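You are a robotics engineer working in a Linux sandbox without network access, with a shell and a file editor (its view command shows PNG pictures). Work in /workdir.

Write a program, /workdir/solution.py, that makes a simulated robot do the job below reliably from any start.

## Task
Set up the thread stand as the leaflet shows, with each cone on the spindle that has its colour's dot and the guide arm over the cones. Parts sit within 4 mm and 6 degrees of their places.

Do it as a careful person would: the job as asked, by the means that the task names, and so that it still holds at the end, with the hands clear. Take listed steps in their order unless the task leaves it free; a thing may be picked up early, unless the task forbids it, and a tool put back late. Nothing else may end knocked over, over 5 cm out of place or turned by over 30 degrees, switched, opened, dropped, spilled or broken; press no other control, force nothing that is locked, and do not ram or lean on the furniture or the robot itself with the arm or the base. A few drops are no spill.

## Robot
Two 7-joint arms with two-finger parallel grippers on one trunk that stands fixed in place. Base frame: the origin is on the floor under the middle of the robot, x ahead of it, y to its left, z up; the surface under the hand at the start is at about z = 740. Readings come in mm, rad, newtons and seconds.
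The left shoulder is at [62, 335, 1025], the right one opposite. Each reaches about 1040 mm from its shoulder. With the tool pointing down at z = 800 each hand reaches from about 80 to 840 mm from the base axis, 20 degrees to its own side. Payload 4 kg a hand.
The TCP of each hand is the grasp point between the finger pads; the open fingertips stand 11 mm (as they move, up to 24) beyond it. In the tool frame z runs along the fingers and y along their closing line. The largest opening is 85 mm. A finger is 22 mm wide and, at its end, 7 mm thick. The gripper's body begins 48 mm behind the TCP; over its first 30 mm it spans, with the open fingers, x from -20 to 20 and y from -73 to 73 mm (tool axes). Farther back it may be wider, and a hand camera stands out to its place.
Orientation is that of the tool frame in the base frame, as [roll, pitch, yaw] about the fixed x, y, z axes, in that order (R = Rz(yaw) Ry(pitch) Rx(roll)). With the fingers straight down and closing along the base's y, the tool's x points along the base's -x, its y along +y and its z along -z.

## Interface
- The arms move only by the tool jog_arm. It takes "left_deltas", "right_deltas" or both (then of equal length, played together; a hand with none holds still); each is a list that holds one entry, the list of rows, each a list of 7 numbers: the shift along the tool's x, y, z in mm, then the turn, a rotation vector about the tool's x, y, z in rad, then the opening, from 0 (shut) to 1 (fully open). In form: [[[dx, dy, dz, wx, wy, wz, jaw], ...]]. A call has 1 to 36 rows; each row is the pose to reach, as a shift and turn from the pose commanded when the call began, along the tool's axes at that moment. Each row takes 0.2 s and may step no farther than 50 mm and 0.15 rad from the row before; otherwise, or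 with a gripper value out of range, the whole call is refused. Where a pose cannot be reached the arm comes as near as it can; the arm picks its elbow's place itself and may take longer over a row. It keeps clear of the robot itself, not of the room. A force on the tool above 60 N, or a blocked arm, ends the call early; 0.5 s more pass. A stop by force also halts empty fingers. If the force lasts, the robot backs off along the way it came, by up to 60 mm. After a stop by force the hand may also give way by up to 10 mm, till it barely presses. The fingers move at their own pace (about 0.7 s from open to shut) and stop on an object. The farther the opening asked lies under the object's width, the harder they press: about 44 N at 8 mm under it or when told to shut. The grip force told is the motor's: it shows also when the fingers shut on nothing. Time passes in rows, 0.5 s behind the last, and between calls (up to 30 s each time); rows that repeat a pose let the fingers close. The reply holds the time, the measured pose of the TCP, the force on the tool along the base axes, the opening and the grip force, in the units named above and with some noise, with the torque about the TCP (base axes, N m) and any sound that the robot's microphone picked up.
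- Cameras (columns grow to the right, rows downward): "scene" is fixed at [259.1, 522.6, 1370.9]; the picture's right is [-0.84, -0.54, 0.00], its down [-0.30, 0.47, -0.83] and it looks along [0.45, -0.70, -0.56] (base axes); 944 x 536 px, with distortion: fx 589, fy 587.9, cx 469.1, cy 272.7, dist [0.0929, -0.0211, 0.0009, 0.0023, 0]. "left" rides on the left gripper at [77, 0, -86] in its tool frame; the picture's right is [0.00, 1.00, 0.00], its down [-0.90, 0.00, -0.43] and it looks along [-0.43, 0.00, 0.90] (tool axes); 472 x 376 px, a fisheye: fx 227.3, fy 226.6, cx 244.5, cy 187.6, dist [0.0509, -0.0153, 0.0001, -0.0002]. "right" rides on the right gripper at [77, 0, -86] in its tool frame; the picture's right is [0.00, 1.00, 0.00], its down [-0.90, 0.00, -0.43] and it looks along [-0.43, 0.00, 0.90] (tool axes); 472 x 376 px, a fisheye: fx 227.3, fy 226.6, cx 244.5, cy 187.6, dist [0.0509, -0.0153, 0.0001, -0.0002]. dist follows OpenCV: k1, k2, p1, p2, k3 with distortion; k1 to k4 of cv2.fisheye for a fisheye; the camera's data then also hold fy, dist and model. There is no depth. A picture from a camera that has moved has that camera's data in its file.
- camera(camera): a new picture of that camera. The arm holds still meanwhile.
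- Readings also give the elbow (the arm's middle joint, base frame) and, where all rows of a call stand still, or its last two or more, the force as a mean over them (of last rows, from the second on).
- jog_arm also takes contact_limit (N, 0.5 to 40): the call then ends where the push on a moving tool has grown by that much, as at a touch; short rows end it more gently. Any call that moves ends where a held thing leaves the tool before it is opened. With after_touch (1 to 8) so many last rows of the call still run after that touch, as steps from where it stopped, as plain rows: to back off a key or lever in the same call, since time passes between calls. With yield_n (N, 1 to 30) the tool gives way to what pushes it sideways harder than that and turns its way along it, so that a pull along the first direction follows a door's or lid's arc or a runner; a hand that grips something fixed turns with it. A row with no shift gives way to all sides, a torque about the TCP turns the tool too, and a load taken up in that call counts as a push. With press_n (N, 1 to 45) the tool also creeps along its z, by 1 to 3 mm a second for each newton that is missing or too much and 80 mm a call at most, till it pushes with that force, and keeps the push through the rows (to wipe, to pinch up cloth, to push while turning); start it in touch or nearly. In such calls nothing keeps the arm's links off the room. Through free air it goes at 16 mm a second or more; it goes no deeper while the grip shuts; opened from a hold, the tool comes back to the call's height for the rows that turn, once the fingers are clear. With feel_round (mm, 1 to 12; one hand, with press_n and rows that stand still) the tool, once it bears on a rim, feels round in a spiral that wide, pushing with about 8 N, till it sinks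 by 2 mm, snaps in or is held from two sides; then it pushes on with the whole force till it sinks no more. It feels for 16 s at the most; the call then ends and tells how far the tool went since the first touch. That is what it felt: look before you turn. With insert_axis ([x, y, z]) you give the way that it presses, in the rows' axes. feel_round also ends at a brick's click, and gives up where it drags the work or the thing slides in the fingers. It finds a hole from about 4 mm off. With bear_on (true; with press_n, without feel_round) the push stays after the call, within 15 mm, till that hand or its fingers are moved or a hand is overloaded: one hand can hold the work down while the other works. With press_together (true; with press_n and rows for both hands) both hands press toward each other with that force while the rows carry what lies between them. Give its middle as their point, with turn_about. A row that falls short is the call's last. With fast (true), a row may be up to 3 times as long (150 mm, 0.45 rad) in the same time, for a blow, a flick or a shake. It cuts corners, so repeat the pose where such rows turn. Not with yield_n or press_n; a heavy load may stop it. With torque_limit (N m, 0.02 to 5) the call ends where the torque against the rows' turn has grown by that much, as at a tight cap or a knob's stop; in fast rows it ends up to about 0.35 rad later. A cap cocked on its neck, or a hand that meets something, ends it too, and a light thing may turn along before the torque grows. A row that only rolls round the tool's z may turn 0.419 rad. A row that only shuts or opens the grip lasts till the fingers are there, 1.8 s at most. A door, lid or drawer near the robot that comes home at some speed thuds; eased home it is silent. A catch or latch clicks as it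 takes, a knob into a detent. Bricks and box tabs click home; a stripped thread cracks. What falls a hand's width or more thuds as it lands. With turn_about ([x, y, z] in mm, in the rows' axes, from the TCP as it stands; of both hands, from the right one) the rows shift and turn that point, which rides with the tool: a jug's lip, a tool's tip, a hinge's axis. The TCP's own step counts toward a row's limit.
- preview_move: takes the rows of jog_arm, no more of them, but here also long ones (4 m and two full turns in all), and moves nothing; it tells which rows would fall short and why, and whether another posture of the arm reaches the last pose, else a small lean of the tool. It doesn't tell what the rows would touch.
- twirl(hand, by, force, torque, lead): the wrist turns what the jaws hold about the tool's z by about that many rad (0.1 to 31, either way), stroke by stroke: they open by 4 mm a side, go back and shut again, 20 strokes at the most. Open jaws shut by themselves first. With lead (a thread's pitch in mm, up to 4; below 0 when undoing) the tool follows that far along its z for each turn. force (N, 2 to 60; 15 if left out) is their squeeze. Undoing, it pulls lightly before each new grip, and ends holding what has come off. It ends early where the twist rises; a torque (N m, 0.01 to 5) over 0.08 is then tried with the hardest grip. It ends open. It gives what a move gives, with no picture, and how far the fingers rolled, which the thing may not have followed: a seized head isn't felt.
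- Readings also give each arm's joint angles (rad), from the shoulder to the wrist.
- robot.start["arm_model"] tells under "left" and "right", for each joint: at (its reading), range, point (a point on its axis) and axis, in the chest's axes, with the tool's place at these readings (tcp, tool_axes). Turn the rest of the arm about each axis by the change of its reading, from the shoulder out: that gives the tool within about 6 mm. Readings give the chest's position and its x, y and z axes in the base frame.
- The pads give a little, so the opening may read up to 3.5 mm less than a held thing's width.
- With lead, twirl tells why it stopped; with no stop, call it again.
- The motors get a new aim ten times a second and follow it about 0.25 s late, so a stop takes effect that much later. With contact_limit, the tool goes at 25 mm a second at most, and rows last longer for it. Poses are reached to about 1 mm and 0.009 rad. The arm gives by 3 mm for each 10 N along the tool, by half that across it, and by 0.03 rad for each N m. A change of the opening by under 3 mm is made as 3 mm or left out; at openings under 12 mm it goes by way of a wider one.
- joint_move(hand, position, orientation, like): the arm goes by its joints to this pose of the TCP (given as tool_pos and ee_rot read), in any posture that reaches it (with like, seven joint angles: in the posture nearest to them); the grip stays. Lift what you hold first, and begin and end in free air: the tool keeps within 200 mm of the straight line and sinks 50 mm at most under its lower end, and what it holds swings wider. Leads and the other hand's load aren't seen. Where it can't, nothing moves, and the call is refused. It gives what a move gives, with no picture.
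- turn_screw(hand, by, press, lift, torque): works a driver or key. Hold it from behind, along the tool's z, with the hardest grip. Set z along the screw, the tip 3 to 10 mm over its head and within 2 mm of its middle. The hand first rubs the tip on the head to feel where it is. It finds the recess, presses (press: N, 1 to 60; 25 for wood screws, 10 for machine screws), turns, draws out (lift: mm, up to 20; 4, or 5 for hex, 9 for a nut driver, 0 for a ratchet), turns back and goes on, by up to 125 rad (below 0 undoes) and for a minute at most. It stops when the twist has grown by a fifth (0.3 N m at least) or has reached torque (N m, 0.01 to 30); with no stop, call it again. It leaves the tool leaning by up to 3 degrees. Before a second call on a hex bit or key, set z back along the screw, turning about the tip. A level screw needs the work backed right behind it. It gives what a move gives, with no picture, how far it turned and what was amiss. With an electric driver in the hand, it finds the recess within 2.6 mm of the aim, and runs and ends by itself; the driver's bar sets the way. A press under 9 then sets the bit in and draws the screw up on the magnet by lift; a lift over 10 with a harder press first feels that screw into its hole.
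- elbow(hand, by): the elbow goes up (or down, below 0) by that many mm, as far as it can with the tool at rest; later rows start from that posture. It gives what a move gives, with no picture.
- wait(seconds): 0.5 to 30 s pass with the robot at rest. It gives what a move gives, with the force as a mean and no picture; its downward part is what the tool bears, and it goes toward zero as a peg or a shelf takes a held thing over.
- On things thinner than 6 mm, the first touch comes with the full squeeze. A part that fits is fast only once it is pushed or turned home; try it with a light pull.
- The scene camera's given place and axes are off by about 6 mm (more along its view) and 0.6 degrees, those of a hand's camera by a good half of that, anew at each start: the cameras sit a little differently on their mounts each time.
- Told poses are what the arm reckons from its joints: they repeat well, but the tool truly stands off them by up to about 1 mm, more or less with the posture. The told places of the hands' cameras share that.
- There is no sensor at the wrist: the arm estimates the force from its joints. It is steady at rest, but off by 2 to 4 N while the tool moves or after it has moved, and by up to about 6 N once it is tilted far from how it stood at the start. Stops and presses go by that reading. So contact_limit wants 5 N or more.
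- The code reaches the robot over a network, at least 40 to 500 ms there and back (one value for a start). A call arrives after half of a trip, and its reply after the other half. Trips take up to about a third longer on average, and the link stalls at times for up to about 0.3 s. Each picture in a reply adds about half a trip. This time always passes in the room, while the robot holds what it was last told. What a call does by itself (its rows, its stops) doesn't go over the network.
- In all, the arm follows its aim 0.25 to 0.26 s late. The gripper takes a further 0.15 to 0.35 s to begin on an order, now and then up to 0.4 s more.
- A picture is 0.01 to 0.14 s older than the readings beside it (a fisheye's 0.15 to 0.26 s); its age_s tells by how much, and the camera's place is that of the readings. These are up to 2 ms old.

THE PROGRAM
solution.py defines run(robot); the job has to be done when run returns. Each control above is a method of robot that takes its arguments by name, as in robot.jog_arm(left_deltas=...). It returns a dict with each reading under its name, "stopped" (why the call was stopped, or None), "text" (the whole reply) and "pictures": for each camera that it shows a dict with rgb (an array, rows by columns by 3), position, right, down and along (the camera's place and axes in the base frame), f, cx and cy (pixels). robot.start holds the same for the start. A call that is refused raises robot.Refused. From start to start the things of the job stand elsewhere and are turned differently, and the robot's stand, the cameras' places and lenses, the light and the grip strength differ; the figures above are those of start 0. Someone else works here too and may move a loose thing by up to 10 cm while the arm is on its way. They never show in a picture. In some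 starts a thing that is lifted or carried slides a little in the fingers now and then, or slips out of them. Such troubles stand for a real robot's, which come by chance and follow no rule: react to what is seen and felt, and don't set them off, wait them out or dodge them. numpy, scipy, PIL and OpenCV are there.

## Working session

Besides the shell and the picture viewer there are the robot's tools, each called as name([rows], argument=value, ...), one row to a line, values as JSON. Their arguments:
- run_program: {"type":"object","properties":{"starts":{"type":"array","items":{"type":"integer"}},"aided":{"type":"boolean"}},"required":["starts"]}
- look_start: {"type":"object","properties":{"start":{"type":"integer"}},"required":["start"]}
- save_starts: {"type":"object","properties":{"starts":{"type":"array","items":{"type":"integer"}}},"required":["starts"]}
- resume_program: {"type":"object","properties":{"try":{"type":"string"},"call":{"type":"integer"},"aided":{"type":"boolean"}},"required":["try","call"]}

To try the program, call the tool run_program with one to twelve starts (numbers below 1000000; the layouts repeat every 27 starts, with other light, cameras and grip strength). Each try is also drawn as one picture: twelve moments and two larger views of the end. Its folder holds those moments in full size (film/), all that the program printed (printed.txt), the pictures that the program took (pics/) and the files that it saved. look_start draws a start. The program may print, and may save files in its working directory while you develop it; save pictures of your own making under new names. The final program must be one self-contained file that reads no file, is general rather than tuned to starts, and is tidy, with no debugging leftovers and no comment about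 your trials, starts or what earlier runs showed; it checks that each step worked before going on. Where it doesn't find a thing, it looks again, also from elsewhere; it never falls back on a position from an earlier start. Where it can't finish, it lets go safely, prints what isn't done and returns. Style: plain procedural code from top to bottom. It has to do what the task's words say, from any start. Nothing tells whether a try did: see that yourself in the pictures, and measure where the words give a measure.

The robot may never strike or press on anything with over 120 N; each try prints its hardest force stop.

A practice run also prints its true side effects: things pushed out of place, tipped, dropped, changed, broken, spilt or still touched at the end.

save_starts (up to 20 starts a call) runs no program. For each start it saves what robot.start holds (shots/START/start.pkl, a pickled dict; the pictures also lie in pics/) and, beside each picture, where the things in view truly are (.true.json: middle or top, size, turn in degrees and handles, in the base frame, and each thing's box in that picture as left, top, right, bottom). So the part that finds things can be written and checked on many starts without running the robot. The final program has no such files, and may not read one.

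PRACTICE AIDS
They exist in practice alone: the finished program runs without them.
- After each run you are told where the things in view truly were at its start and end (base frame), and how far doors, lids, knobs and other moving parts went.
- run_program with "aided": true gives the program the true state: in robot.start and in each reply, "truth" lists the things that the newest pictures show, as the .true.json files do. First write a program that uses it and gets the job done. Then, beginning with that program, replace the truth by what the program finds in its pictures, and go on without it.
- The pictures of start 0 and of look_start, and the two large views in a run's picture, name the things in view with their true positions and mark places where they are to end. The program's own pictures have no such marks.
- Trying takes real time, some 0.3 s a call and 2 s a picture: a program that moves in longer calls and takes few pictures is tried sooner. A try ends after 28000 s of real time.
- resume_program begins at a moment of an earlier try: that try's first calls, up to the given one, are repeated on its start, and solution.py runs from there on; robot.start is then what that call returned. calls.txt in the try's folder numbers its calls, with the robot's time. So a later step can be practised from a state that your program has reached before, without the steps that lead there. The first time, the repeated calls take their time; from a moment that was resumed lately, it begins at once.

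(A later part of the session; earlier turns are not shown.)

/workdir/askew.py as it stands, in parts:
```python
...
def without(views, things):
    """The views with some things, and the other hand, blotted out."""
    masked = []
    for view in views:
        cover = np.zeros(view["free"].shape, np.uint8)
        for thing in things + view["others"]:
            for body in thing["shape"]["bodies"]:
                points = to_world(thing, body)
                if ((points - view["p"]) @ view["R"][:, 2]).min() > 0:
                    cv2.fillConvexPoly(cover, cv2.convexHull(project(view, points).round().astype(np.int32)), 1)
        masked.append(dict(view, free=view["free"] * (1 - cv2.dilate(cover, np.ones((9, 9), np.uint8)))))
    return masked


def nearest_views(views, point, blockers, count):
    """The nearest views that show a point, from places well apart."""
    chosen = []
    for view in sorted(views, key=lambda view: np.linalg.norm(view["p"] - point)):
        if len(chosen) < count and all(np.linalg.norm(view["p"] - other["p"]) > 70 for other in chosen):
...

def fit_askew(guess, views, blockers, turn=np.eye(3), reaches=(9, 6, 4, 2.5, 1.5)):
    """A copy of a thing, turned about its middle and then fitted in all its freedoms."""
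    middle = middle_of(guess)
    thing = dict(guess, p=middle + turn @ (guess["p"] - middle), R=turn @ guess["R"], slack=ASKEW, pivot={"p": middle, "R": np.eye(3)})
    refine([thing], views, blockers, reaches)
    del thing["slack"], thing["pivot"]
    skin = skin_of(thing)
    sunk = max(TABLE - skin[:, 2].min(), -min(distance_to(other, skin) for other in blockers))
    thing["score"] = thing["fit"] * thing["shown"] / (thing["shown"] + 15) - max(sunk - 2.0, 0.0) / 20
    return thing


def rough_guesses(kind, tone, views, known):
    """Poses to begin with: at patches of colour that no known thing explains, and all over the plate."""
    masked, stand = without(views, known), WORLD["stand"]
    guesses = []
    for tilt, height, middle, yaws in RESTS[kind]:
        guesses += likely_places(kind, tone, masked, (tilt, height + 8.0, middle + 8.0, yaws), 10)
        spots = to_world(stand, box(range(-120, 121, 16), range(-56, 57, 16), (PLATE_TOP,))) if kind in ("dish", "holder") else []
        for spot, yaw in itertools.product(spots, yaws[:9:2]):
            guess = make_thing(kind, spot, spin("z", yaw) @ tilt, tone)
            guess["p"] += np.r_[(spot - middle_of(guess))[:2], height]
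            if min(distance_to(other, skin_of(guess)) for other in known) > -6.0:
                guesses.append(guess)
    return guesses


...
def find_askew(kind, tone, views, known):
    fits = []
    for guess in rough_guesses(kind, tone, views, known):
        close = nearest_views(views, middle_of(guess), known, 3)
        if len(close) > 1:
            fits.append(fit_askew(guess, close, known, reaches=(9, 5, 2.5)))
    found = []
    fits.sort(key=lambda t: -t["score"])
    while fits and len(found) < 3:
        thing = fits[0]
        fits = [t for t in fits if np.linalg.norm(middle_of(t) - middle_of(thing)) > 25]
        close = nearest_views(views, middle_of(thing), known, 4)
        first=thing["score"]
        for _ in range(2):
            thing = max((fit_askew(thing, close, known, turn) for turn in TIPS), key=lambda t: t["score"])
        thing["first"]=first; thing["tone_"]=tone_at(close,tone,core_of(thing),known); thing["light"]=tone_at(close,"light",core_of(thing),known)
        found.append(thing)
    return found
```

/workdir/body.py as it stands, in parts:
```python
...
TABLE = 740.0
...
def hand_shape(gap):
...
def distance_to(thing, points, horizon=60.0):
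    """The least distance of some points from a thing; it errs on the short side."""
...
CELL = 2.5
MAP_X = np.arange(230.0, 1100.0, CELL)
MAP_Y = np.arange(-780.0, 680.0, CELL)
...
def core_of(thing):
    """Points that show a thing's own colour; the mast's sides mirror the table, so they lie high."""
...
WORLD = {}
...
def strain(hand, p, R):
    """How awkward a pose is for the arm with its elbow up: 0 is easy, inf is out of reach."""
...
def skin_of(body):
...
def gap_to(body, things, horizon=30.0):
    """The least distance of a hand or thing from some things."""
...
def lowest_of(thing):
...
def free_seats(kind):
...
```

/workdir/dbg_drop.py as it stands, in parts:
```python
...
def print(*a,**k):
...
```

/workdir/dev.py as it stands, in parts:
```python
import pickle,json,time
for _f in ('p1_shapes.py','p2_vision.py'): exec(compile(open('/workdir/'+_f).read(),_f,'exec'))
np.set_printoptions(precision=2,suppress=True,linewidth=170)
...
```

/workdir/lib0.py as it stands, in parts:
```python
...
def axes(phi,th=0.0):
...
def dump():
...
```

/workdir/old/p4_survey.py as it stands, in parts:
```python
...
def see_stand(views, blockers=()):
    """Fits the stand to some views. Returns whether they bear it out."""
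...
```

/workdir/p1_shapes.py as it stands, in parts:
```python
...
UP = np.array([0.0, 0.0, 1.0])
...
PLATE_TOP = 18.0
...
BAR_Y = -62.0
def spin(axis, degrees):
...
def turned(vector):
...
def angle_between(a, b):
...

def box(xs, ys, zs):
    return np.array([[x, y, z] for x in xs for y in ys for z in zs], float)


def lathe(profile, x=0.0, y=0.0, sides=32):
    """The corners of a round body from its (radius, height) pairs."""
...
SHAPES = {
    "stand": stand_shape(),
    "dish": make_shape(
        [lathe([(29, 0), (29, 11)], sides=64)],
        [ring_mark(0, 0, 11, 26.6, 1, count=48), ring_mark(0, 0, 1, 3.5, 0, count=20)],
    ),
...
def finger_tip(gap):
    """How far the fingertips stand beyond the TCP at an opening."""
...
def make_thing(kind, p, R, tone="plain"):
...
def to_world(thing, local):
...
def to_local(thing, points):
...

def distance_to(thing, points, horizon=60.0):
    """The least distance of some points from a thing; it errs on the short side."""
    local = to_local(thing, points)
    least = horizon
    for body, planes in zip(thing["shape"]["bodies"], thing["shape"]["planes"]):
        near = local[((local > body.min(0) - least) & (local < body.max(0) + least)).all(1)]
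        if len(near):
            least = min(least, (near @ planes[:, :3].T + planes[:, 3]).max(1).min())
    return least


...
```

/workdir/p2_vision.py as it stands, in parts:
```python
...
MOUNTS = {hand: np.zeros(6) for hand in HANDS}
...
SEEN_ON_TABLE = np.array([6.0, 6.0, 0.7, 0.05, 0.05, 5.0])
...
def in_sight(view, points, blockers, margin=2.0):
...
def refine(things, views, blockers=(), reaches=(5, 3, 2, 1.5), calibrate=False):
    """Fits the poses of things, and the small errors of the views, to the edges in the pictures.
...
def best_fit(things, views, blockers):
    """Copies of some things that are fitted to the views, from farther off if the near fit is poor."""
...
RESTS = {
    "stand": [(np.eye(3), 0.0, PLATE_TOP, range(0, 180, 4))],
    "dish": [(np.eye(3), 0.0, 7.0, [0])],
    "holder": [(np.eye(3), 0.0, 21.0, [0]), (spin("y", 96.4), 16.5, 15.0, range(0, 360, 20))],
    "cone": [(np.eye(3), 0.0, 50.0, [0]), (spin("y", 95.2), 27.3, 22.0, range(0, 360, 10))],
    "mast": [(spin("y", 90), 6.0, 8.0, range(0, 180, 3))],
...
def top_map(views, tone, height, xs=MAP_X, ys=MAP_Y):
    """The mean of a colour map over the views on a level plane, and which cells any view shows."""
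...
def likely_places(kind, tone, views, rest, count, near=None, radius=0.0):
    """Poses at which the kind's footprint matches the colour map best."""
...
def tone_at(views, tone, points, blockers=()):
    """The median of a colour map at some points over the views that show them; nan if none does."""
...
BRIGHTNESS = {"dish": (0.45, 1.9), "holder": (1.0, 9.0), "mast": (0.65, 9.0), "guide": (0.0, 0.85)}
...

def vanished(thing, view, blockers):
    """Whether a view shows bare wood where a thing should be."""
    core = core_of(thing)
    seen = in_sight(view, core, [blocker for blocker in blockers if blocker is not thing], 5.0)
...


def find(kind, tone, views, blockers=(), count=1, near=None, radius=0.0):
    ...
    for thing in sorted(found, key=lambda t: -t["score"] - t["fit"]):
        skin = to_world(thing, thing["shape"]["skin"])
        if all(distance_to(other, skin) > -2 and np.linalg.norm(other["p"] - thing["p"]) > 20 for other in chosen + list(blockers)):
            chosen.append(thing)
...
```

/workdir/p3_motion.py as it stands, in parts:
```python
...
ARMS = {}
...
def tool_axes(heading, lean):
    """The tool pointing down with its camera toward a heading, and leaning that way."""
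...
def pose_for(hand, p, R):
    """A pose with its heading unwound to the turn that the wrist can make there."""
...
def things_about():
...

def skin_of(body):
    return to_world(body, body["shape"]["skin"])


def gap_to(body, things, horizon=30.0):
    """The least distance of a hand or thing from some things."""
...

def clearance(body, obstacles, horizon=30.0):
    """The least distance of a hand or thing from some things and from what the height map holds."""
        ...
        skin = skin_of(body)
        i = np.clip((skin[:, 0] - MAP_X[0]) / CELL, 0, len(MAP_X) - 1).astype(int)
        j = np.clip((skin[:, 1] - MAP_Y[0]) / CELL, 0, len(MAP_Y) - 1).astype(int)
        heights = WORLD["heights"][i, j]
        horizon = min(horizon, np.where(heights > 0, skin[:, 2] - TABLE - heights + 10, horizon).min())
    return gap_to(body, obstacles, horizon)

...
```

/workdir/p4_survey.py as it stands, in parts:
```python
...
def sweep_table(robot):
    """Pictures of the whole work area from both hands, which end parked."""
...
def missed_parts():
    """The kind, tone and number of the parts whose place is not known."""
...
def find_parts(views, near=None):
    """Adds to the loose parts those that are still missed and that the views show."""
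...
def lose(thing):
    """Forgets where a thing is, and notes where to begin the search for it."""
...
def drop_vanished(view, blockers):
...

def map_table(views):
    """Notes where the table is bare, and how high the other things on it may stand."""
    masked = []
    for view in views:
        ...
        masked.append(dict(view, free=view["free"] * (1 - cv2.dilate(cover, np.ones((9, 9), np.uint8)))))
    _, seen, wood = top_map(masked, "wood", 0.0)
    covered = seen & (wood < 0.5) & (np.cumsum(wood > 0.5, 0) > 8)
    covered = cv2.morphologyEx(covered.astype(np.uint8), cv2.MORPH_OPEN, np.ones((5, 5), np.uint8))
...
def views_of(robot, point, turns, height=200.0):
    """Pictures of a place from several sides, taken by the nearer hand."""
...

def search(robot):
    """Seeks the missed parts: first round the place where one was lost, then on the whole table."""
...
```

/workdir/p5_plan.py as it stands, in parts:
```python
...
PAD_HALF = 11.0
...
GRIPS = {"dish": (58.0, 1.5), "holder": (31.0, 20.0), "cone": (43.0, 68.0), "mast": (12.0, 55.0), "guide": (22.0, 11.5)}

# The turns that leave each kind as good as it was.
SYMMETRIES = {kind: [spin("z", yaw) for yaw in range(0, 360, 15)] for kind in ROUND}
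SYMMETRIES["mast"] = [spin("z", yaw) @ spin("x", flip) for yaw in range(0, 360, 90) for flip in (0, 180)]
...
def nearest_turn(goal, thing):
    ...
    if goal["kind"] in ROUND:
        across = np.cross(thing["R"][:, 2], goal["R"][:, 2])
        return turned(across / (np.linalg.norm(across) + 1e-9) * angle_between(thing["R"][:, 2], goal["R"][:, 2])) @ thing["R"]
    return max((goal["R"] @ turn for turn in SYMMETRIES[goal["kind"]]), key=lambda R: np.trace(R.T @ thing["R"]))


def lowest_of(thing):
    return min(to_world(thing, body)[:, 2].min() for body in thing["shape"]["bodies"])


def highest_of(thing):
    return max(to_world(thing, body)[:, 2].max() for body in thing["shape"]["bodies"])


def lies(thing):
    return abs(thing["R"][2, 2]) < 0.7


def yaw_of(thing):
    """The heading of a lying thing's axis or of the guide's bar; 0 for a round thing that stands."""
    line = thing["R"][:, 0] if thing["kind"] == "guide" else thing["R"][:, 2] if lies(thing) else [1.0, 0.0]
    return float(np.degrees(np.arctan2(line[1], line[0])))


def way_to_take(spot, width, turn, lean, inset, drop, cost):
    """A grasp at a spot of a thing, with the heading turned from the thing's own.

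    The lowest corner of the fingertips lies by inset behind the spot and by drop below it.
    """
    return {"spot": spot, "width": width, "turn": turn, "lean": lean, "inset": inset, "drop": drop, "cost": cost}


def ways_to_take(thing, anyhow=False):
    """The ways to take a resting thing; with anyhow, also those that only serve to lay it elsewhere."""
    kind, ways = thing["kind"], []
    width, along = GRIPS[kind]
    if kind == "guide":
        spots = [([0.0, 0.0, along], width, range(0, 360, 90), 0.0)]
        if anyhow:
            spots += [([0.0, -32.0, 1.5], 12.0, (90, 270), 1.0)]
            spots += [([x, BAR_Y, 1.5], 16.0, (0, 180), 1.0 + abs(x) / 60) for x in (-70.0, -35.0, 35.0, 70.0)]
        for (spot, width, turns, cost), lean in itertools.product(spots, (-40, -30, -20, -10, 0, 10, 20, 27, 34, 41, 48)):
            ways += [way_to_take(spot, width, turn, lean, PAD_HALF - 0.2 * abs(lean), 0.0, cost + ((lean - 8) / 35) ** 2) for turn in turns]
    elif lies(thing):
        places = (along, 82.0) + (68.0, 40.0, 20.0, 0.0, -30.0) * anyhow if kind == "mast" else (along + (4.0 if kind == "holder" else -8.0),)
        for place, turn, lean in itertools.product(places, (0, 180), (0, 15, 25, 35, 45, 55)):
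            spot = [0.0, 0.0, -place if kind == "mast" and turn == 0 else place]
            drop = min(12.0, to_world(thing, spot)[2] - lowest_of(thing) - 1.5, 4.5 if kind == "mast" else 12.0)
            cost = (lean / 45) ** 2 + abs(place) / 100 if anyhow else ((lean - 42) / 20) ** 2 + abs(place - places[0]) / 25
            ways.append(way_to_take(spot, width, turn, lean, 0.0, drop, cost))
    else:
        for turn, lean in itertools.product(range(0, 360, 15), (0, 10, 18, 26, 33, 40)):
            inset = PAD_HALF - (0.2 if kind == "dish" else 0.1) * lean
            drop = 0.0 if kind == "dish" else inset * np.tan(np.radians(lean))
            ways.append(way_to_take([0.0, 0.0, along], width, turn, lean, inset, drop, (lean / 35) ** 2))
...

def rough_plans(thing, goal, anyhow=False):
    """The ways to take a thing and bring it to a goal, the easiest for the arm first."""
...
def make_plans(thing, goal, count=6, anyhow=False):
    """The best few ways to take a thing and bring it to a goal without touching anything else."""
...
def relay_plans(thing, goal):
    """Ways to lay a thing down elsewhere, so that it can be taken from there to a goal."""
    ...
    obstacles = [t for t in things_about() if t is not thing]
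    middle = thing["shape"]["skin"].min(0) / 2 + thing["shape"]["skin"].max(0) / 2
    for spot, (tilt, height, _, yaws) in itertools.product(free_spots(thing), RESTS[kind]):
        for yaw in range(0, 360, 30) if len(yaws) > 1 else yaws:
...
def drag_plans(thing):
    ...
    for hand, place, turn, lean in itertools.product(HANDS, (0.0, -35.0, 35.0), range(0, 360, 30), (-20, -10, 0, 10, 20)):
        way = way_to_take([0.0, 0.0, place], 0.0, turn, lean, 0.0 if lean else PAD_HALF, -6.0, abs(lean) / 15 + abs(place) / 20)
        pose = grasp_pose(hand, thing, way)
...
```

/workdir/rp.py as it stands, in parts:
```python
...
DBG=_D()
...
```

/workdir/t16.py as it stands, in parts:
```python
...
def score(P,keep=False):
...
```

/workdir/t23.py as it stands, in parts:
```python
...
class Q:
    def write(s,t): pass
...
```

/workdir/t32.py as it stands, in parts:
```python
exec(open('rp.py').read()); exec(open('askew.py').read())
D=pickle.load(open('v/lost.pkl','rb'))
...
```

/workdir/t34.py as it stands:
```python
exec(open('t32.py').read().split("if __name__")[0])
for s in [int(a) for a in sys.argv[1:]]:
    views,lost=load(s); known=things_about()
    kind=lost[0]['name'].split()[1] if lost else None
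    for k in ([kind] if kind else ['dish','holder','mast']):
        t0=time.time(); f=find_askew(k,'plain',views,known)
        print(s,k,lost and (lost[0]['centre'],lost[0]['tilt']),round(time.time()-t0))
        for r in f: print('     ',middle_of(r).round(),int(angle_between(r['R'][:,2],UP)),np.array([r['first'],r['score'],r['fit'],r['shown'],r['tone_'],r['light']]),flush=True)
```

```bash
cd /workdir; python3 - <<'E'
s=open('askew.py').read()
s=s.replace('''    skin = skin_of(thing)
    sunk = max(TABLE - skin[:, 2].min(), -min(distance_to(other, skin) for other in blockers))
''','''    sunk = max(TABLE - lowest_of(thing), *(sinking(thing, other) for other in blockers))
''')
s=s.replace('''def fit_askew(''','''def sinking(thing, other):
    """How deep one thing is in another."""
    return -min(distance_to(other, skin_of(thing)), distance_to(other, core_of(thing)) - 4.0)


def on_clutter(thing):
    return (height_under(core_of(thing)) > 0).mean() > 0.7


def height_under(points):
    i = np.clip((points[:, 0] - MAP_X[0]) / CELL, 0, len(MAP_X) - 1).astype(int)
    j = np.clip((points[:, 1] - MAP_Y[0]) / CELL, 0, len(MAP_Y) - 1).astype(int)
    return WORLD["heights"][i, j]


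def fit_askew(''')
s=s.replace('''            if min(distance_to(other, skin_of(guess)) for other in known) > -6.0:
                guesses.append(guess)
    return guesses''','''            guesses.append(guess)
    return [guess for guess in guesses if not on_clutter(guess) and max(sinking(guess, other) for other in known) < 8.0]''').replace("yaws), 10)","yaws), 20)")
s=s.replace("fits.append(fit_askew(guess, close, known, reaches=(9, 5, 2.5)))","fits.append(fit_askew(guess, close, known))").replace("len(found) < 3","len(found) < 4")
open('askew.py','w').write(s)
E
(python3 t34.py 50 51 55 53 54 > v/o1.txt 2>&1 &) ; python3 t34.py 52 56 58 > v/o2.txt 2>&1; sleep 5; cat v/o1.txt v/o2.txt
```

```text
50 dish ([472.0, 174.0, 756.0], 21) 34
      [473. 174. 756.] 22 [  0.72   0.75   0.76 730.     1.     0.96]
      [633. 201. 749.] 1 [  0.63   0.71   0.98 183.      nan    nan]
      [610. 593. 769.] 110 [  0.3    0.35   0.36 552.     1.     1.5 ]
      [ 471. -737.  793.] 50 [  0.24   0.4    0.42 292.     1.     1.82]
51 dish ([599.0, 176.0, 767.0], 65) 35
      [ 388. -151.  746.] 0 [  0.43   0.53   0.92 159.      nan    nan]
      [601. 175. 767.] 65 [  0.32   0.87   0.89 824.     1.     0.91]
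      [636.   9. 763.] 29 [  0.14  -0.03   0.22 449.     1.     1.74]
      [664. -43. 772.] 29 [  0.13   0.18   0.19 814.     0.01   0.85]
55 dish ([580.0, 143.0, 756.0], 23) 37
      [581. 143. 757.] 24 [  0.84   0.84   0.85 810.     1.     0.73]
      [506. 250. 749.] 1 [  0.72   0.71   0.97 286.      nan    nan]
      [617. 553. 758.] 25 [  0.24   0.3    0.31 720.     1.     1.66]
      [650. 453. 758.] 18 [  0.2    0.26   0.26 824.     0.67   1.55]
53 dish ([616.0, -103.0, 763.0], 0) 32
      [397.  92. 749.] 2 [  0.53   0.69   0.94 404.      nan    nan]
      [ 616. -102.  761.] 1 [  0.38   0.6    0.66 533.     1.     0.85]
      [650. 300. 772.] 95 [  0.21   0.28   0.29 670.     0.75   1.67]
      [614. -87. 788.] 106 [  0.15   0.33   0.34 552.     1.     1.02]
54 dish ([671.0, -144.0, 763.0], 180) 31
      [ 672. -144.  765.] 2 [  0.62   0.64   0.65 783.     1.     1.04]
      [1082. -559.  757.] 32 [  0.35   0.63   0.78 201.     1.     1.23]
      [ 616. -142.  776.] 21 [  0.2    0.21   0.22 818.     0.14   0.94]
      [ 604. -210.  779.] 53 [  0.18   0.35   0.36 824.     0.     0.84]
52 holder ([717.0, 359.0, 764.0], 64) 66
      [718. 359. 766.] 63 [  0.53   0.82   0.85 449.     1.     2.1 ]
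      [591.  43. 780.] 69 [  0.41   0.34   0.53 379.     1.     0.82]
      [653. 399. 769.] 80 [  0.4    0.44   0.46 370.     0.63   1.6 ]
      [ 592. -123.  790.] 6 [  0.39   0.42   0.46 396.     1.     1.1 ]
56 holder ([678.0, 145.0, 773.0], 95) 62
      [678. 145. 777.] 96 [  0.6    0.83   0.87 359.     1.     1.91]
      [593. 594. 766.] 15 [  0.44   0.5    0.52 430.     1.     1.28]
      [839. 514. 754.] 97 [  0.43   0.56   0.58 318.     1.     1.78]
      [681. 602. 755.] 95 [  0.4    0.58   0.62 256.     1.     1.45]
58 dish [] 32
      [647. 454. 754.] 22 [  0.21   0.23   0.23 767.     0.49   1.47]
      [566. 434. 778.] 93 [  0.19   0.38   0.39 564.     0.54   1.5 ]
      [653.  14. 765.] 17 [  0.14  -0.04   0.15 609.     1.     2.02]
      [631. 168. 785.] 73 [  0.14   0.26   0.27 768.     1.     2.05]
58 holder [] 71
      [790. 463. 753.] 96 [  0.5    0.55   0.59 333.     1.     1.9 ]
      [600.  45. 775.] 85 [  0.41   0.27   0.47 319.     1.     0.89]
      [571. 450. 757.] 88 [  0.41   0.39   0.41 328.     0.56   1.55]
      [791. 144. 770.] 22 [  0.38   0.48   0.5  496.     1.     1.69]
58 mast [] 11
      [ 997. -413.  746.] 88 [  0.57   0.48   0.66 672.     1.     1.41]
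      [ 527. -781.  753.] 93 [  0.36   0.37   0.38 582.     1.     1.26]
```

```bash
cd /workdir; python3 - <<'E'
import re
def sub(f,a,b,n=1):
    s=open(f).read(); assert s.count(a)>=1,(f,a); open(f,'w').write(s.replace(a,b) if n==0 else s.replace(a,b,n))
# shapes: common helpers
sub('p5_plan.py','''def lowest_of(thing):
    return min(to_world(thing, body)[:, 2].min() for body in thing["shape"]["bodies"])


def highest_of(thing):
    return max(to_world(thing, body)[:, 2].max() for body in thing["shape"]["bodies"])


''','')
sub('p3_motion.py','''def skin_of(body):
    return to_world(body, body["shape"]["skin"])


''','')
sub('p1_shapes.py','''def distance_to(thing''','''def skin_of(thing):
    return to_world(thing, thing["shape"]["skin"])


def middle_of(thing):
    skin = thing["shape"]["skin"]
    return to_world(thing, (skin.min(0) + skin.max(0)) / 2)


def lowest_of(thing):
    return min(to_world(thing, body)[:, 2].min() for body in thing["shape"]["bodies"])


def highest_of(thing):
    return max(to_world(thing, body)[:, 2].max() for body in thing["shape"]["bodies"])


def distance_to(thing''')
sub('p1_shapes.py','''def box(xs''','''def turn_onto(a, b):
    """The least turn that takes one direction onto another."""
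    across = np.cross(a, b)
    return turned(across / (np.linalg.norm(across) + 1e-9) * angle_between(a, b))


def box(xs''')
sub('p5_plan.py','''        across = np.cross(thing["R"][:, 2], goal["R"][:, 2])
        return turned(across / (np.linalg.norm(across) + 1e-9) * angle_between(thing["R"][:, 2], goal["R"][:, 2])) @ thing["R"]
''','''        return turn_onto(thing["R"][:, 2], goal["R"][:, 2]) @ thing["R"]
''')
sub('p2_vision.py','''        skin = to_world(thing, thing["shape"]["skin"])
''','''        skin = skin_of(thing)
''')
sub('p3_motion.py','''def clearance(body''','''def height_under(points):
    """How high the things that are no part of the job may stand under some points."""
    i = np.clip((points[:, 0] - MAP_X[0]) / CELL, 0, len(MAP_X) - 1).astype(int)
    j = np.clip((points[:, 1] - MAP_Y[0]) / CELL, 0, len(MAP_Y) - 1).astype(int)
    return WORLD["heights"][i, j]


def clearance(body''')
sub('p3_motion.py','''        i = np.clip((skin[:, 0] - MAP_X[0]) / CELL, 0, len(MAP_X) - 1).astype(int)
        j = np.clip((skin[:, 1] - MAP_Y[0]) / CELL, 0, len(MAP_Y) - 1).astype(int)
        heights = WORLD["heights"][i, j]
''','''        heights = height_under(skin)
''')
# survey
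sub('p4_survey.py','''def map_table(views):
    """Notes where the table is bare, and how high the other things on it may stand."""
    masked = []''','''def masked_views(views):
    """The views with the known things and the other hand blotted out."""
    masked = []''')
sub('p4_survey.py','''    _, seen, wood = top_map(masked, "wood", 0.0)
''','''    return masked


def map_table(views):
    """Notes where the table is bare, and how high the other things on it may stand."""
    _, seen, wood = top_map(masked_views(views), "wood", 0.0)
''')
s=open('p4_survey.py').read()
s=s[:s.index('def search(robot)')]+'''# ---------------------------------------------------------------- finding a part that has fallen

ASKEW = np.array([10.0, 10.0, 8.0, 15.0, 15.0, 15.0])
TIPS = [turned(angle * spin("z", heading)[:, 0]) for angle in (12, 35, 65) for heading in range(0, 360, 45)]
TIPS += [np.eye(3), spin("z", 180)]
LEAST_SCORE = {"dish": 0.52, "holder": 0.68, "cone": 0.52, "mast": 0.68, "guide": 0.52}


def sinking(thing):
    """How deep a thing would be in the table or in a known thing."""
    skin, core = skin_of(thing), core_of(thing)
    depths = [max(-distance_to(other, skin), 4.0 - distance_to(other, core)) for other in things_about()]
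    return max(TABLE - lowest_of(thing), *depths)


def is_possible(thing):
    """Whether a part can be there: near the robot, and neither in a known thing nor part of the clutter."""
    return np.hypot(*middle_of(thing)[:2]) < 1050 and (height_under(core_of(thing)) > 0).mean() < 0.7 and sinking(thing) < 8.0


def rough_guesses(kind, tone, views):
    """Poses to begin with: at patches of colour that no known thing explains, and all over the plate."""
    masked, guesses = masked_views(views), []
    plate = to_world(WORLD["stand"], box(range(-120, 121, 16), range(-56, 57, 16), (PLATE_TOP,)))
    for tilt, height, middle, yaws in RESTS[kind]:
        guesses += likely_places(kind, tone, masked, (tilt, height + 8.0, middle + 8.0, yaws), 20)
        for spot, yaw in itertools.product(plate if kind in ("dish", "holder") else [], yaws[:9:2]):
            guess = make_thing(kind, spot, spin("z", yaw) @ tilt, tone)
            guesses.append(dict(guess, p=spot + np.r_[(spot - middle_of(guess))[:2], height]))
    return [guess for guess in guesses if is_possible(guess)]


def nearest_views(views, thing, count):
    """The nearest views that show a thing, from places well apart."""
    chosen, middle = [], middle_of(thing)
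    for view in sorted(views, key=lambda view: np.linalg.norm(view["p"] - middle)):
        if len(chosen) < count and all(np.linalg.norm(view["p"] - other["p"]) > 70 for other in chosen):
            if in_sight(view, middle + lathe([(20, 10)], sides=6), things_about()).sum() > 3:
                chosen.append(view)
    return chosen


def fit_askew(guess, views, turn):
    """A copy of a thing, turned about its middle, fitted in all its freedoms and given a score."""
    middle = middle_of(guess)
    thing = dict(guess, p=middle + turn @ (guess["p"] - middle), R=turn @ guess["R"], score=0.0)
    if len(views) > 1:
        thing.update(slack=ASKEW, pivot={"p": middle, "R": np.eye(3)})
        refine([thing], views, things_about(), (9, 6, 4, 2.5, 1.5))
        del thing["slack"], thing["pivot"]
        if is_possible(thing) and has_its_looks(thing, views, things_about()):
            thing["score"] = thing["fit"] * thing["shown"] / (thing["shown"] + 15) - max(sinking(thing) - 3.0, 0.0) / 20
    return thing


def find_askew(kind, tone, views):
    """The best match for a part that leans on something or lies on the stand; None if there is no fair one."""
    fits = [fit_askew(guess, nearest_views(views, guess, 3), np.eye(3)) for guess in rough_guesses(kind, tone, views)]
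    found = []
    while fits and len(found) < 4:
        thing = max(fits, key=lambda t: t["score"])
        fits = [t for t in fits if np.linalg.norm(middle_of(t) - middle_of(thing)) > 25]
        for _ in range(2):
            close = nearest_views(views, thing, 4)
            thing = max((fit_askew(thing, close, turn) for turn in TIPS), key=lambda t: t["score"])
        found.append(thing)
    print("   askew", kind, [(middle_of(t).round(), round(angle_between(t["R"][:, 2], UP)), round(float(t["score"]), 2)) for t in found], file=DBG)  # dbg
    return max((t for t in found if t["score"] > LEAST_SCORE[kind] - 0.08), key=lambda t: t["score"], default=None)


def find_fallen(robot, views):
    """Seeks the missed parts in any pose, and makes sure of each from close by."""
    for kind, tone, _ in missed_parts():
        thing = find_askew(kind, tone, views)
        if thing:
            views += views_of(robot, middle_of(thing), (70, 0, -70), 180.0)
            close = nearest_views(views, thing, 5)
            thing = max((fit_askew(thing, close, turn) for turn in TIPS), key=lambda t: t["score"])
            print("   fallen", kind, middle_of(thing), angle_between(thing["R"][:, 2], UP), thing["score"], sinking(thing), file=DBG)  # dbg
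            if thing["score"] > LEAST_SCORE[kind]:
                WORLD["loose"].append(dict(thing, p=thing["p"] + np.clip(sinking(thing) + 0.5, 0.0, 4.0) * UP))


def check_loose(views):
    """Forgets the loose parts that some views do not show in their places: a falling part may have hit them."""
    for view in views:
        drop_vanished(view, things_about())
    for thing in list(WORLD["loose"]):
        close = nearest_views(views, thing, 3)
        if len(close) > 1:
            [seen] = best_fit([dict(thing, slack=SEEN_ON_TABLE)], close, [t for t in things_about() if t is not thing])
            if seen["fit"] < 0.4 or np.linalg.norm(seen["p"] - thing["p"]) > 3.5:
                print("   shifted", thing["kind"], thing["p"], seen["p"] - thing["p"], seen["fit"], file=DBG)  # dbg
                lose(thing)


def search(robot):
    """Seeks the missed parts: first round the place where one was lost, then on the whole table."""
    near, views = WORLD["lost_at"], []
    if near is not None:
        near = np.r_[near[:2], TABLE]
        views = views_of(robot, near, (60, 0, -60))
        if views:
            find_parts(views, near)
    if missed_parts():
        views += sweep_table(robot) + views_of(robot, WORLD["stand"]["p"], (70, -70))
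        see_stand(views)
        check_loose(views)
        find_parts(views)
        find_fallen(robot, views)
        find_parts(views)
    WORLD["lost_at"] = None
    print("   found", [(t["kind"], *t["p"].round().tolist(), float(t["R"][2, 2].round(1)), round(t["score"], 2)) for t in WORLD["loose"][-1:]], missed_parts(), len(WORLD["spy"].log))  # dbg


'''
open('p4_survey.py','w').write(s)
sub('p2_vision.py','''def vanished(''','''def has_its_looks(thing, views, blockers):
    """Whether the inside of a thing's outline has its colour and its brightness."""
    tone, light = (tone_at(views, name, core_of(thing), blockers) for name in (thing["tone"], "light"))
    low, high = BRIGHTNESS.get(thing["kind"], (0.0, 9.0))
    return tone > 0.5 and low < light < high


def vanished(''')
# planning
s=open('p5_plan.py').read()
a=s.index('def lies(thing)'); b=s.index('def rough_plans')
s=s[:a]+'''def lies(thing):
    return thing["kind"] != "dish" and abs(thing["R"][2, 2]) < 0.7


def level_axes(thing):
    """The base axes, turned toward the guide's bar or the axis of a thing that leans or lies."""
    line = thing["R"][:, 0] if thing["kind"] == "guide" else thing["R"][:, 2] if thing["R"][2, 2] < 0.99 else [1.0, 0.0]
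    return spin("z", np.degrees(np.arctan2(line[1], line[0])))


def way_to_take(thing, spot, width, turn, lean, inset, drop, cost):
    """A grasp at a spot of a thing, in its level axes. The tool turns about the vertical, or the axis that stands for it.

    The lowest corner of the fingertips lies by inset behind the spot and by drop below it.
    """
    level, side = level_axes(thing), 1.0 if lean >= 0 else -1.0
    frame = level if lies(thing) else turn_onto(UP, thing["R"][:, 2]) @ level
    R = frame @ tool_axes(turn, lean)
    corner = thing["R"] @ spot - frame @ spin("z", turn) @ [side * inset, 0.0, drop]
    return {"p": (corner - R @ [-side * PAD_HALF, 0.0, finger_tip(width)]) @ level, "R": level.T @ R, "width": width, "cost": cost, "lean": lean, "spot": spot}


def ways_to_take(thing, anyhow=False):
    """The ways to take a resting thing; with anyhow, also those that only serve to lay it elsewhere."""
    kind, ways = thing["kind"], []
    width, along = GRIPS[kind]
    if kind == "guide":
        spots = [([0.0, 0.0, along], width, range(0, 360, 90), 0.0)]
        if anyhow:
            spots += [([0.0, -32.0, 1.5], 12.0, (90, 270), 1.0)]
            spots += [([x, BAR_Y, 1.5], 16.0, (0, 180), 1.0 + abs(x) / 60) for x in (-70.0, -35.0, 35.0, 70.0)]
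        for (spot, width, turns, cost), lean in itertools.product(spots, (-40, -30, -20, -10, 0, 10, 20, 27, 34, 41, 48)):
            ways += [way_to_take(thing, spot, width, turn, lean, PAD_HALF - 0.2 * abs(lean), 0.0, cost + ((lean - 8) / 35) ** 2) for turn in turns]
    elif lies(thing):
        places = {"mast": (along, 82.0), "holder": (along + 4.0,), "cone": (along - 8.0,)}[kind]
        if anyhow:
            places += {"mast": (68.0, 40.0, 20.0, 0.0, -30.0), "holder": (14.0, 33.0), "cone": (35.0, 85.0)}[kind]
        for place, turn, lean in itertools.product(places, (0, 180), (0, 15, 25, 35, 45, 55)):
            spot = [0.0, 0.0, -place if kind == "mast" and turn == 0 else place]
            drop = min(to_world(thing, spot)[2] - lowest_of(thing) - 1.5, 4.5 if kind == "mast" else 12.0)
            cost = (lean / 45) ** 2 + abs(place) / 100 if anyhow else ((lean - 42) / 20) ** 2 + abs(place - places[0]) / 25
            ways.append(way_to_take(thing, spot, width - TAPER.get(kind, 0.0) * (place - along), turn, lean, 0.0, drop, cost))
    else:
        for turn, lean in itertools.product(range(0, 360, 15), (0, 10, 18, 26, 33, 40)):
            inset = PAD_HALF - (0.2 if kind == "dish" else 0.1) * lean
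            drop = 0.0 if kind == "dish" else inset * np.tan(np.radians(lean))
            ways.append(way_to_take(thing, [0.0, 0.0, along], width, turn, lean, inset, drop, (lean / 35) ** 2))
    return [way for way in ways if way["R"][2, 2] < -0.5 and abs(way["R"][2, 1]) < 0.25]


def grasp_pose(hand, thing, way):
    """The tool pose that takes a resting thing in a given way."""
    level = level_axes(thing)
    return pose_for(hand, thing["p"] + level @ way["p"], level @ way["R"])


'''+s[b:]
s=s.replace('''
# The turns that leave''','''TAPER = {"holder": 0.22, "cone": 0.18}

# The turns that leave''')
s=s.replace("way = way_to_take([0.0, 0.0, place], 0.0,","way = way_to_take(thing, [0.0, 0.0, place], 0.0,")
s=s.replace('''    middle = thing["shape"]["skin"].min(0) / 2 + thing["shape"]["skin"].max(0) / 2
''','''    middle = to_local(thing, middle_of(thing))
''')
open('p5_plan.py','w').write(s)
E
cat > t35.py <<'E'
exec(open('rp.py').read())
D=pickle.load(open('v/lost.pkl','rb'))
def load(s):
    W,M,A,views,lost=D[s]; WORLD.update(W); MOUNTS.update(M); ARMS.update(A)
    class S: log=[]
    WORLD['spy']=S
    for t in things_about(): t['shape']=SHAPES[t['kind']]
    return views,lost
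def show(ps): return [(round(p['cost'],1),p['hand'],p['way']['lean'],round(p['take']['heading']),round(angle_between(-p['take']['R'][:,2],UP)),round(angle_between(-p['leave']['R'][:,2],UP)) if 'leave' in p else '') for p in sorted(ps,key=lambda p:p['cost'])[:2]]
if __name__=='__main__':
  for s in [int(a) for a in sys.argv[1:]]:
    views,lost=load(s); t0=time.time()
    check_loose(views); find_parts(views); print(s,missed_parts(),lost and (lost[0]['centre'],lost[0]['tilt']),round(time.time()-t0))
    for kind,tone,_ in missed_parts():
        t=find_askew(kind,tone,views)
        if t:
            t['p']=t['p']+np.clip(sinking(t)+.5,0,4)*UP; WORLD['loose'].append(t); find_parts(views)
            seat=[x for x in free_seats(kind) if x['tone']==tone][0]
            ps=make_plans(t,seat); print('  direct',show(ps))
            if not ps: print('  relay',show(relay_plans(t,seat)))
    print('  t',round(time.time()-t0),missed_parts(),flush=True)
E
(python3 t35.py 50 51 55 53 54 > v/o1.txt 2>&1 &) ; python3 t35.py 52 56 58 62 > v/o2.txt 2>&1; sleep 25; cat v/o1.txt v/o2.txt | sed 's/array//g'
```

```text
50 [('dish', 'plain', 1)] ([472.0, 174.0, 756.0], 21) 2
   askew dish [(([473., 174., 756.]), 22, 0.75), (([ 471., -737.,  793.]), 50, 0.4), (([742.,  15., 803.]), 50, 0.35), (([754.,  87., 786.]), 34, 0.16)]
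  direct []
  relay []
  t 53 []
51 [('dish', 'plain', 1), ('holder', 'plain', 1)] ([599.0, 176.0, 767.0], 65) 5
   askew dish [(([601., 175., 767.]), 65, 0.87), (([656., -44., 783.]), 31, 0.16), (([636.,   9., 763.]), 30, 0.02), (([652., 350., 753.]), 13, 0.23)]
  direct []
  relay []
   askew holder [(([599., 201., 761.]), 1, 0.89), (([568., 349., 753.]), 95, 0.4), (([648.,  57., 763.]), 38, 0.1), (([656., 352., 760.]), 121, 0.37)]
  direct [(np.float64(3.9), 'left', 26, -75, 25, 26), (np.float64(3.9), 'left', 26, -75, 25, 26)]
  t 131 []
52 [('holder', 'plain', 1)] ([717.0, 359.0, 764.0], 64) 3
   askew holder [(([718., 359., 765.]), 66, 0.82), (([653., 399., 769.]), 81, 0.45), (([ 593., -124.,  790.]), 7, 0.46), (([564., -91., 767.]), 106, 0.07)]
  direct [(np.float64(6.3), 'left', 0, 78, 0, 66), (np.float64(6.6), 'left', 0, 78, 0, 66)]
  t 72 []
56 [('holder', 'plain', 1)] ([678.0, 145.0, 773.0], 95) 3
   askew holder [(([678., 145., 775.]), 95, 0.82), (([680., 596., 759.]), 122, 0.5), (([596., 602., 752.]), 97, 0.52), (([654.,  73., 768.]), 94, 0.16)]
  direct []
  relay []
  t 80 []
58 [] [] 1
  t 1 []
62 [('cone', 'green', 1)] [] 3
   askew cone [(([ 515., -261.,  797.]), 0, 0.9), (([ 548., -836.,  775.]), 102, 0.43), (([ 514., -261.,  796.]), 0, 0.76), (([ 548., -800.,  775.]), 123, 0.47)]
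  direct [(0.4, 'right', 10, 45, 10, 10), (0.4, 'right', 10, 30, 10, 10)]
  t 27 []
```

```bash
cd /workdir; sleep 45; cat v/o1.txt | sed 's/array//g' | tail -12; cat > t36.py <<'E'
exec(open('t35.py').read().split("if __name__")[0])
C=pickle.load(open('v/found.pkl','rb')) if os.path.exists('v/found.pkl') else {}
def found(s):
    views,lost=load(s)
    if s not in C:
        c=np.array(lost[0]['centre']); kind=lost[0]['name'].split()[1]; best=None
        for tilt,h,m,yaws in RESTS[kind]:
          for yaw in yaws[:9:2]:
            t=make_thing(kind,c,spin('z',yaw)@tilt); t['p']+=c-middle_of(t); close=nearest_views(views,t,4)
            for turn in TIPS[8::2] if kind=='dish' else TIPS[-2:]+TIPS[8:16:2]:
                r=fit_askew(t,close,turn)
                if best is None or r['score']>best['score']: best=r
        best['p']=best['p']+np.clip(sinking(best)+.5,0,4)*UP; C[s]=best; pickle.dump(C,open('v/found.pkl','wb'))
    t=C[s]; t['shape']=SHAPES[t['kind']]; WORLD['loose'].append(t)
    if s==51: WORLD['loose'].append(make_thing('holder',[599,201,740],np.eye(3)))
    return t
if __name__=='__main__':
  for s in [int(a) for a in sys.argv[1:]]:
    t=found(s); obs=[o for o in things_about() if o is not t]
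    print(s,middle_of(t),t['R'][:,2],t['score'])
    for w in ways_to_take(t,True):
        pose=grasp_pose('left',t,w); b=dict(pose,shape=hand_shape(w['width']+9))
        near=min(obs,key=lambda o:gap_to(b,[o]))
        print('  ',w['lean'],round(pose['heading']),round(angle_between(-pose['R'][:,2],UP)),'strain',round(strain('left',pose['p'],pose['R']),1),'low',round(lowest_of(b)-TABLE,1),'self',round(gap_to(b,[t]),1),near['kind'],round(gap_to(b,[near]),1))
E
python3 t36.py 50 51 56 | cut -c1-100 | awk 'NR<=200' > v/o3.txt; grep -c . v/o3.txt; awk '/^5/{n=0} {n++; if(n<16) print}' v/o3.txt
```

```text
  t 53 []
51 [('dish', 'plain', 1), ('holder', 'plain', 1)] ([599.0, 176.0, 767.0], 65) 5
   askew dish [(([601., 175., 767.]), 65, 0.87), (([656., -44., 783.]), 31, 0.16), (([636.,   9., 763.]), 30, 0.02), (([652., 350., 753.]), 13, 0.23)]
  direct []
  relay []
   askew holder [(([599., 201., 761.]), 1, 0.89), (([568., 349., 753.]), 95, 0.4), (([648.,  57., 763.]), 38, 0.1), (([656., 352., 760.]), 121, 0.37)]
  direct [(np.float64(3.9), 'left', 26, -75, 25, 26), (np.float64(3.9), 'left', 26, -75, 25, 26)]
  t 131 []
55 [('dish', 'plain', 1)] ([580.0, 143.0, 756.0], 23) 2
   askew dish [(([581., 143., 757.]), 24, 0.84), (([650., 453., 758.]), 19, 0.26), (([641.,  44., 785.]), 92, 0.27), (([572., 124., 766.]), 54, 0.25)]
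  direct [(np.float64(2.9), 'left', 18, -69, 42, 18), (np.float64(3.0), 'left', 18, -83, 42, 18)]
  t 44 []
109
50 [472.52 173.65 756.78] [-0.33  0.2   0.92] 0.7366310160427807
   0 149 23 strain inf low 10.9 self 4.1 cone -15.9
   10 149 13 strain inf low 13.9 self 4.1 cone -13.7
   18 149 5 strain inf low 16.4 self 4.1 cone -13.5
   26 149 3 strain inf low 17.6 self 4.1 cone -13.5
   33 149 10 strain inf low 17.0 self 4.1 cone -17.1
   40 149 17 strain inf low 16.4 self 4.1 cone -17.2
   0 -198 23 strain inf low 7.0 self 4.4 cone -16.3
   10 -198 13 strain inf low 10.0 self 4.4 cone -17.5
   18 -198 7 strain inf low 12.4 self 4.4 cone -17.9
   26 -198 7 strain inf low 13.4 self 4.4 cone -14.3
   33 -198 12 strain inf low 12.8 self 4.4 cone -16.2
   40 -198 19 strain inf low 12.2 self 4.4 cone -16.4
   0 -183 23 strain 8.1 low 3.6 self 4.3 cone -10.6
   10 -183 15 strain 5.5 low 6.6 self 4.3 cone -14.6
51 [600.78 175.22 769.14] [ 0.15 -0.9   0.42] 0.8641239570917759
   10 -80 55 strain inf low 0.5 self 4.2 stand -12.7
   18 -80 47 strain 1.0 low 19.5 self 4.2 stand -7.2
   26 -80 39 strain 0.3 low 20.5 self 4.2 stand -7.2
   33 -80 32 strain 0.3 low 21.6 self 4.2 stand -7.2
   40 -80 25 strain 0.2 low 22.8 self 4.2 stand -6.3
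   10 -74 56 strain 2.6 low -0.4 self 4.1 stand -15.2
   18 -74 48 strain 0.3 low 10.3 self 4.1 stand -0.1
   26 -74 41 strain 0.2 low 11.3 self 4.1 stand -4.4
   33 -74 34 strain 0.2 low 12.4 self 4.1 stand -5.0
   40 -74 28 strain 0.1 low 13.6 self 4.1 stand -5.0
   10 -87 56 strain inf low -0.4 self 4.2 stand -12.3
   18 -87 48 strain inf low 10.3 self 4.2 stand -14.5
   26 -87 41 strain 1.5 low 11.3 self 4.2 stand -14.4
   33 -87 34 strain 0.5 low 12.4 self 4.2 stand -11.3
56 [677.98 144.41 775.35] [-0.52 -0.85 -0.06] 0.7752525252525253
   0 -121 0 strain 0.4 low 24.2 self 5.2 stand -10.7
   15 -121 15 strain 0.5 low 24.1 self 4.3 stand -9.4
   25 -121 25 strain 0.5 low 24.1 self 4.2 holder -5.2
   35 -121 35 strain 1.3 low 24.0 self 4.2 holder -5.2
   45 -121 45 strain inf low 23.9 self 2.7 stand -6.4
   55 -121 55 strain inf low 23.7 self 2.4 stand -18.4
   0 59 0 strain 0.3 low 24.2 self 2.2 dish -4.3
   15 59 15 strain 0.2 low 24.1 self 2.7 stand -14.0
   25 59 25 strain 0.2 low 24.1 self 2.7 stand -7.2
   35 59 35 strain 0.2 low 24.0 self 2.7 holder -5.2
   45 59 45 strain 0.2 low 23.9 self 3.2 holder -5.2
   55 59 55 strain 0.3 low 23.7 self 4.2 holder -5.2
   0 -121 0 strain 0.4 low 24.7 self 4.9 stand -13.2
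   15 -121 15 strain 0.5 low 24.7 self 4.6 holder -6.4
```

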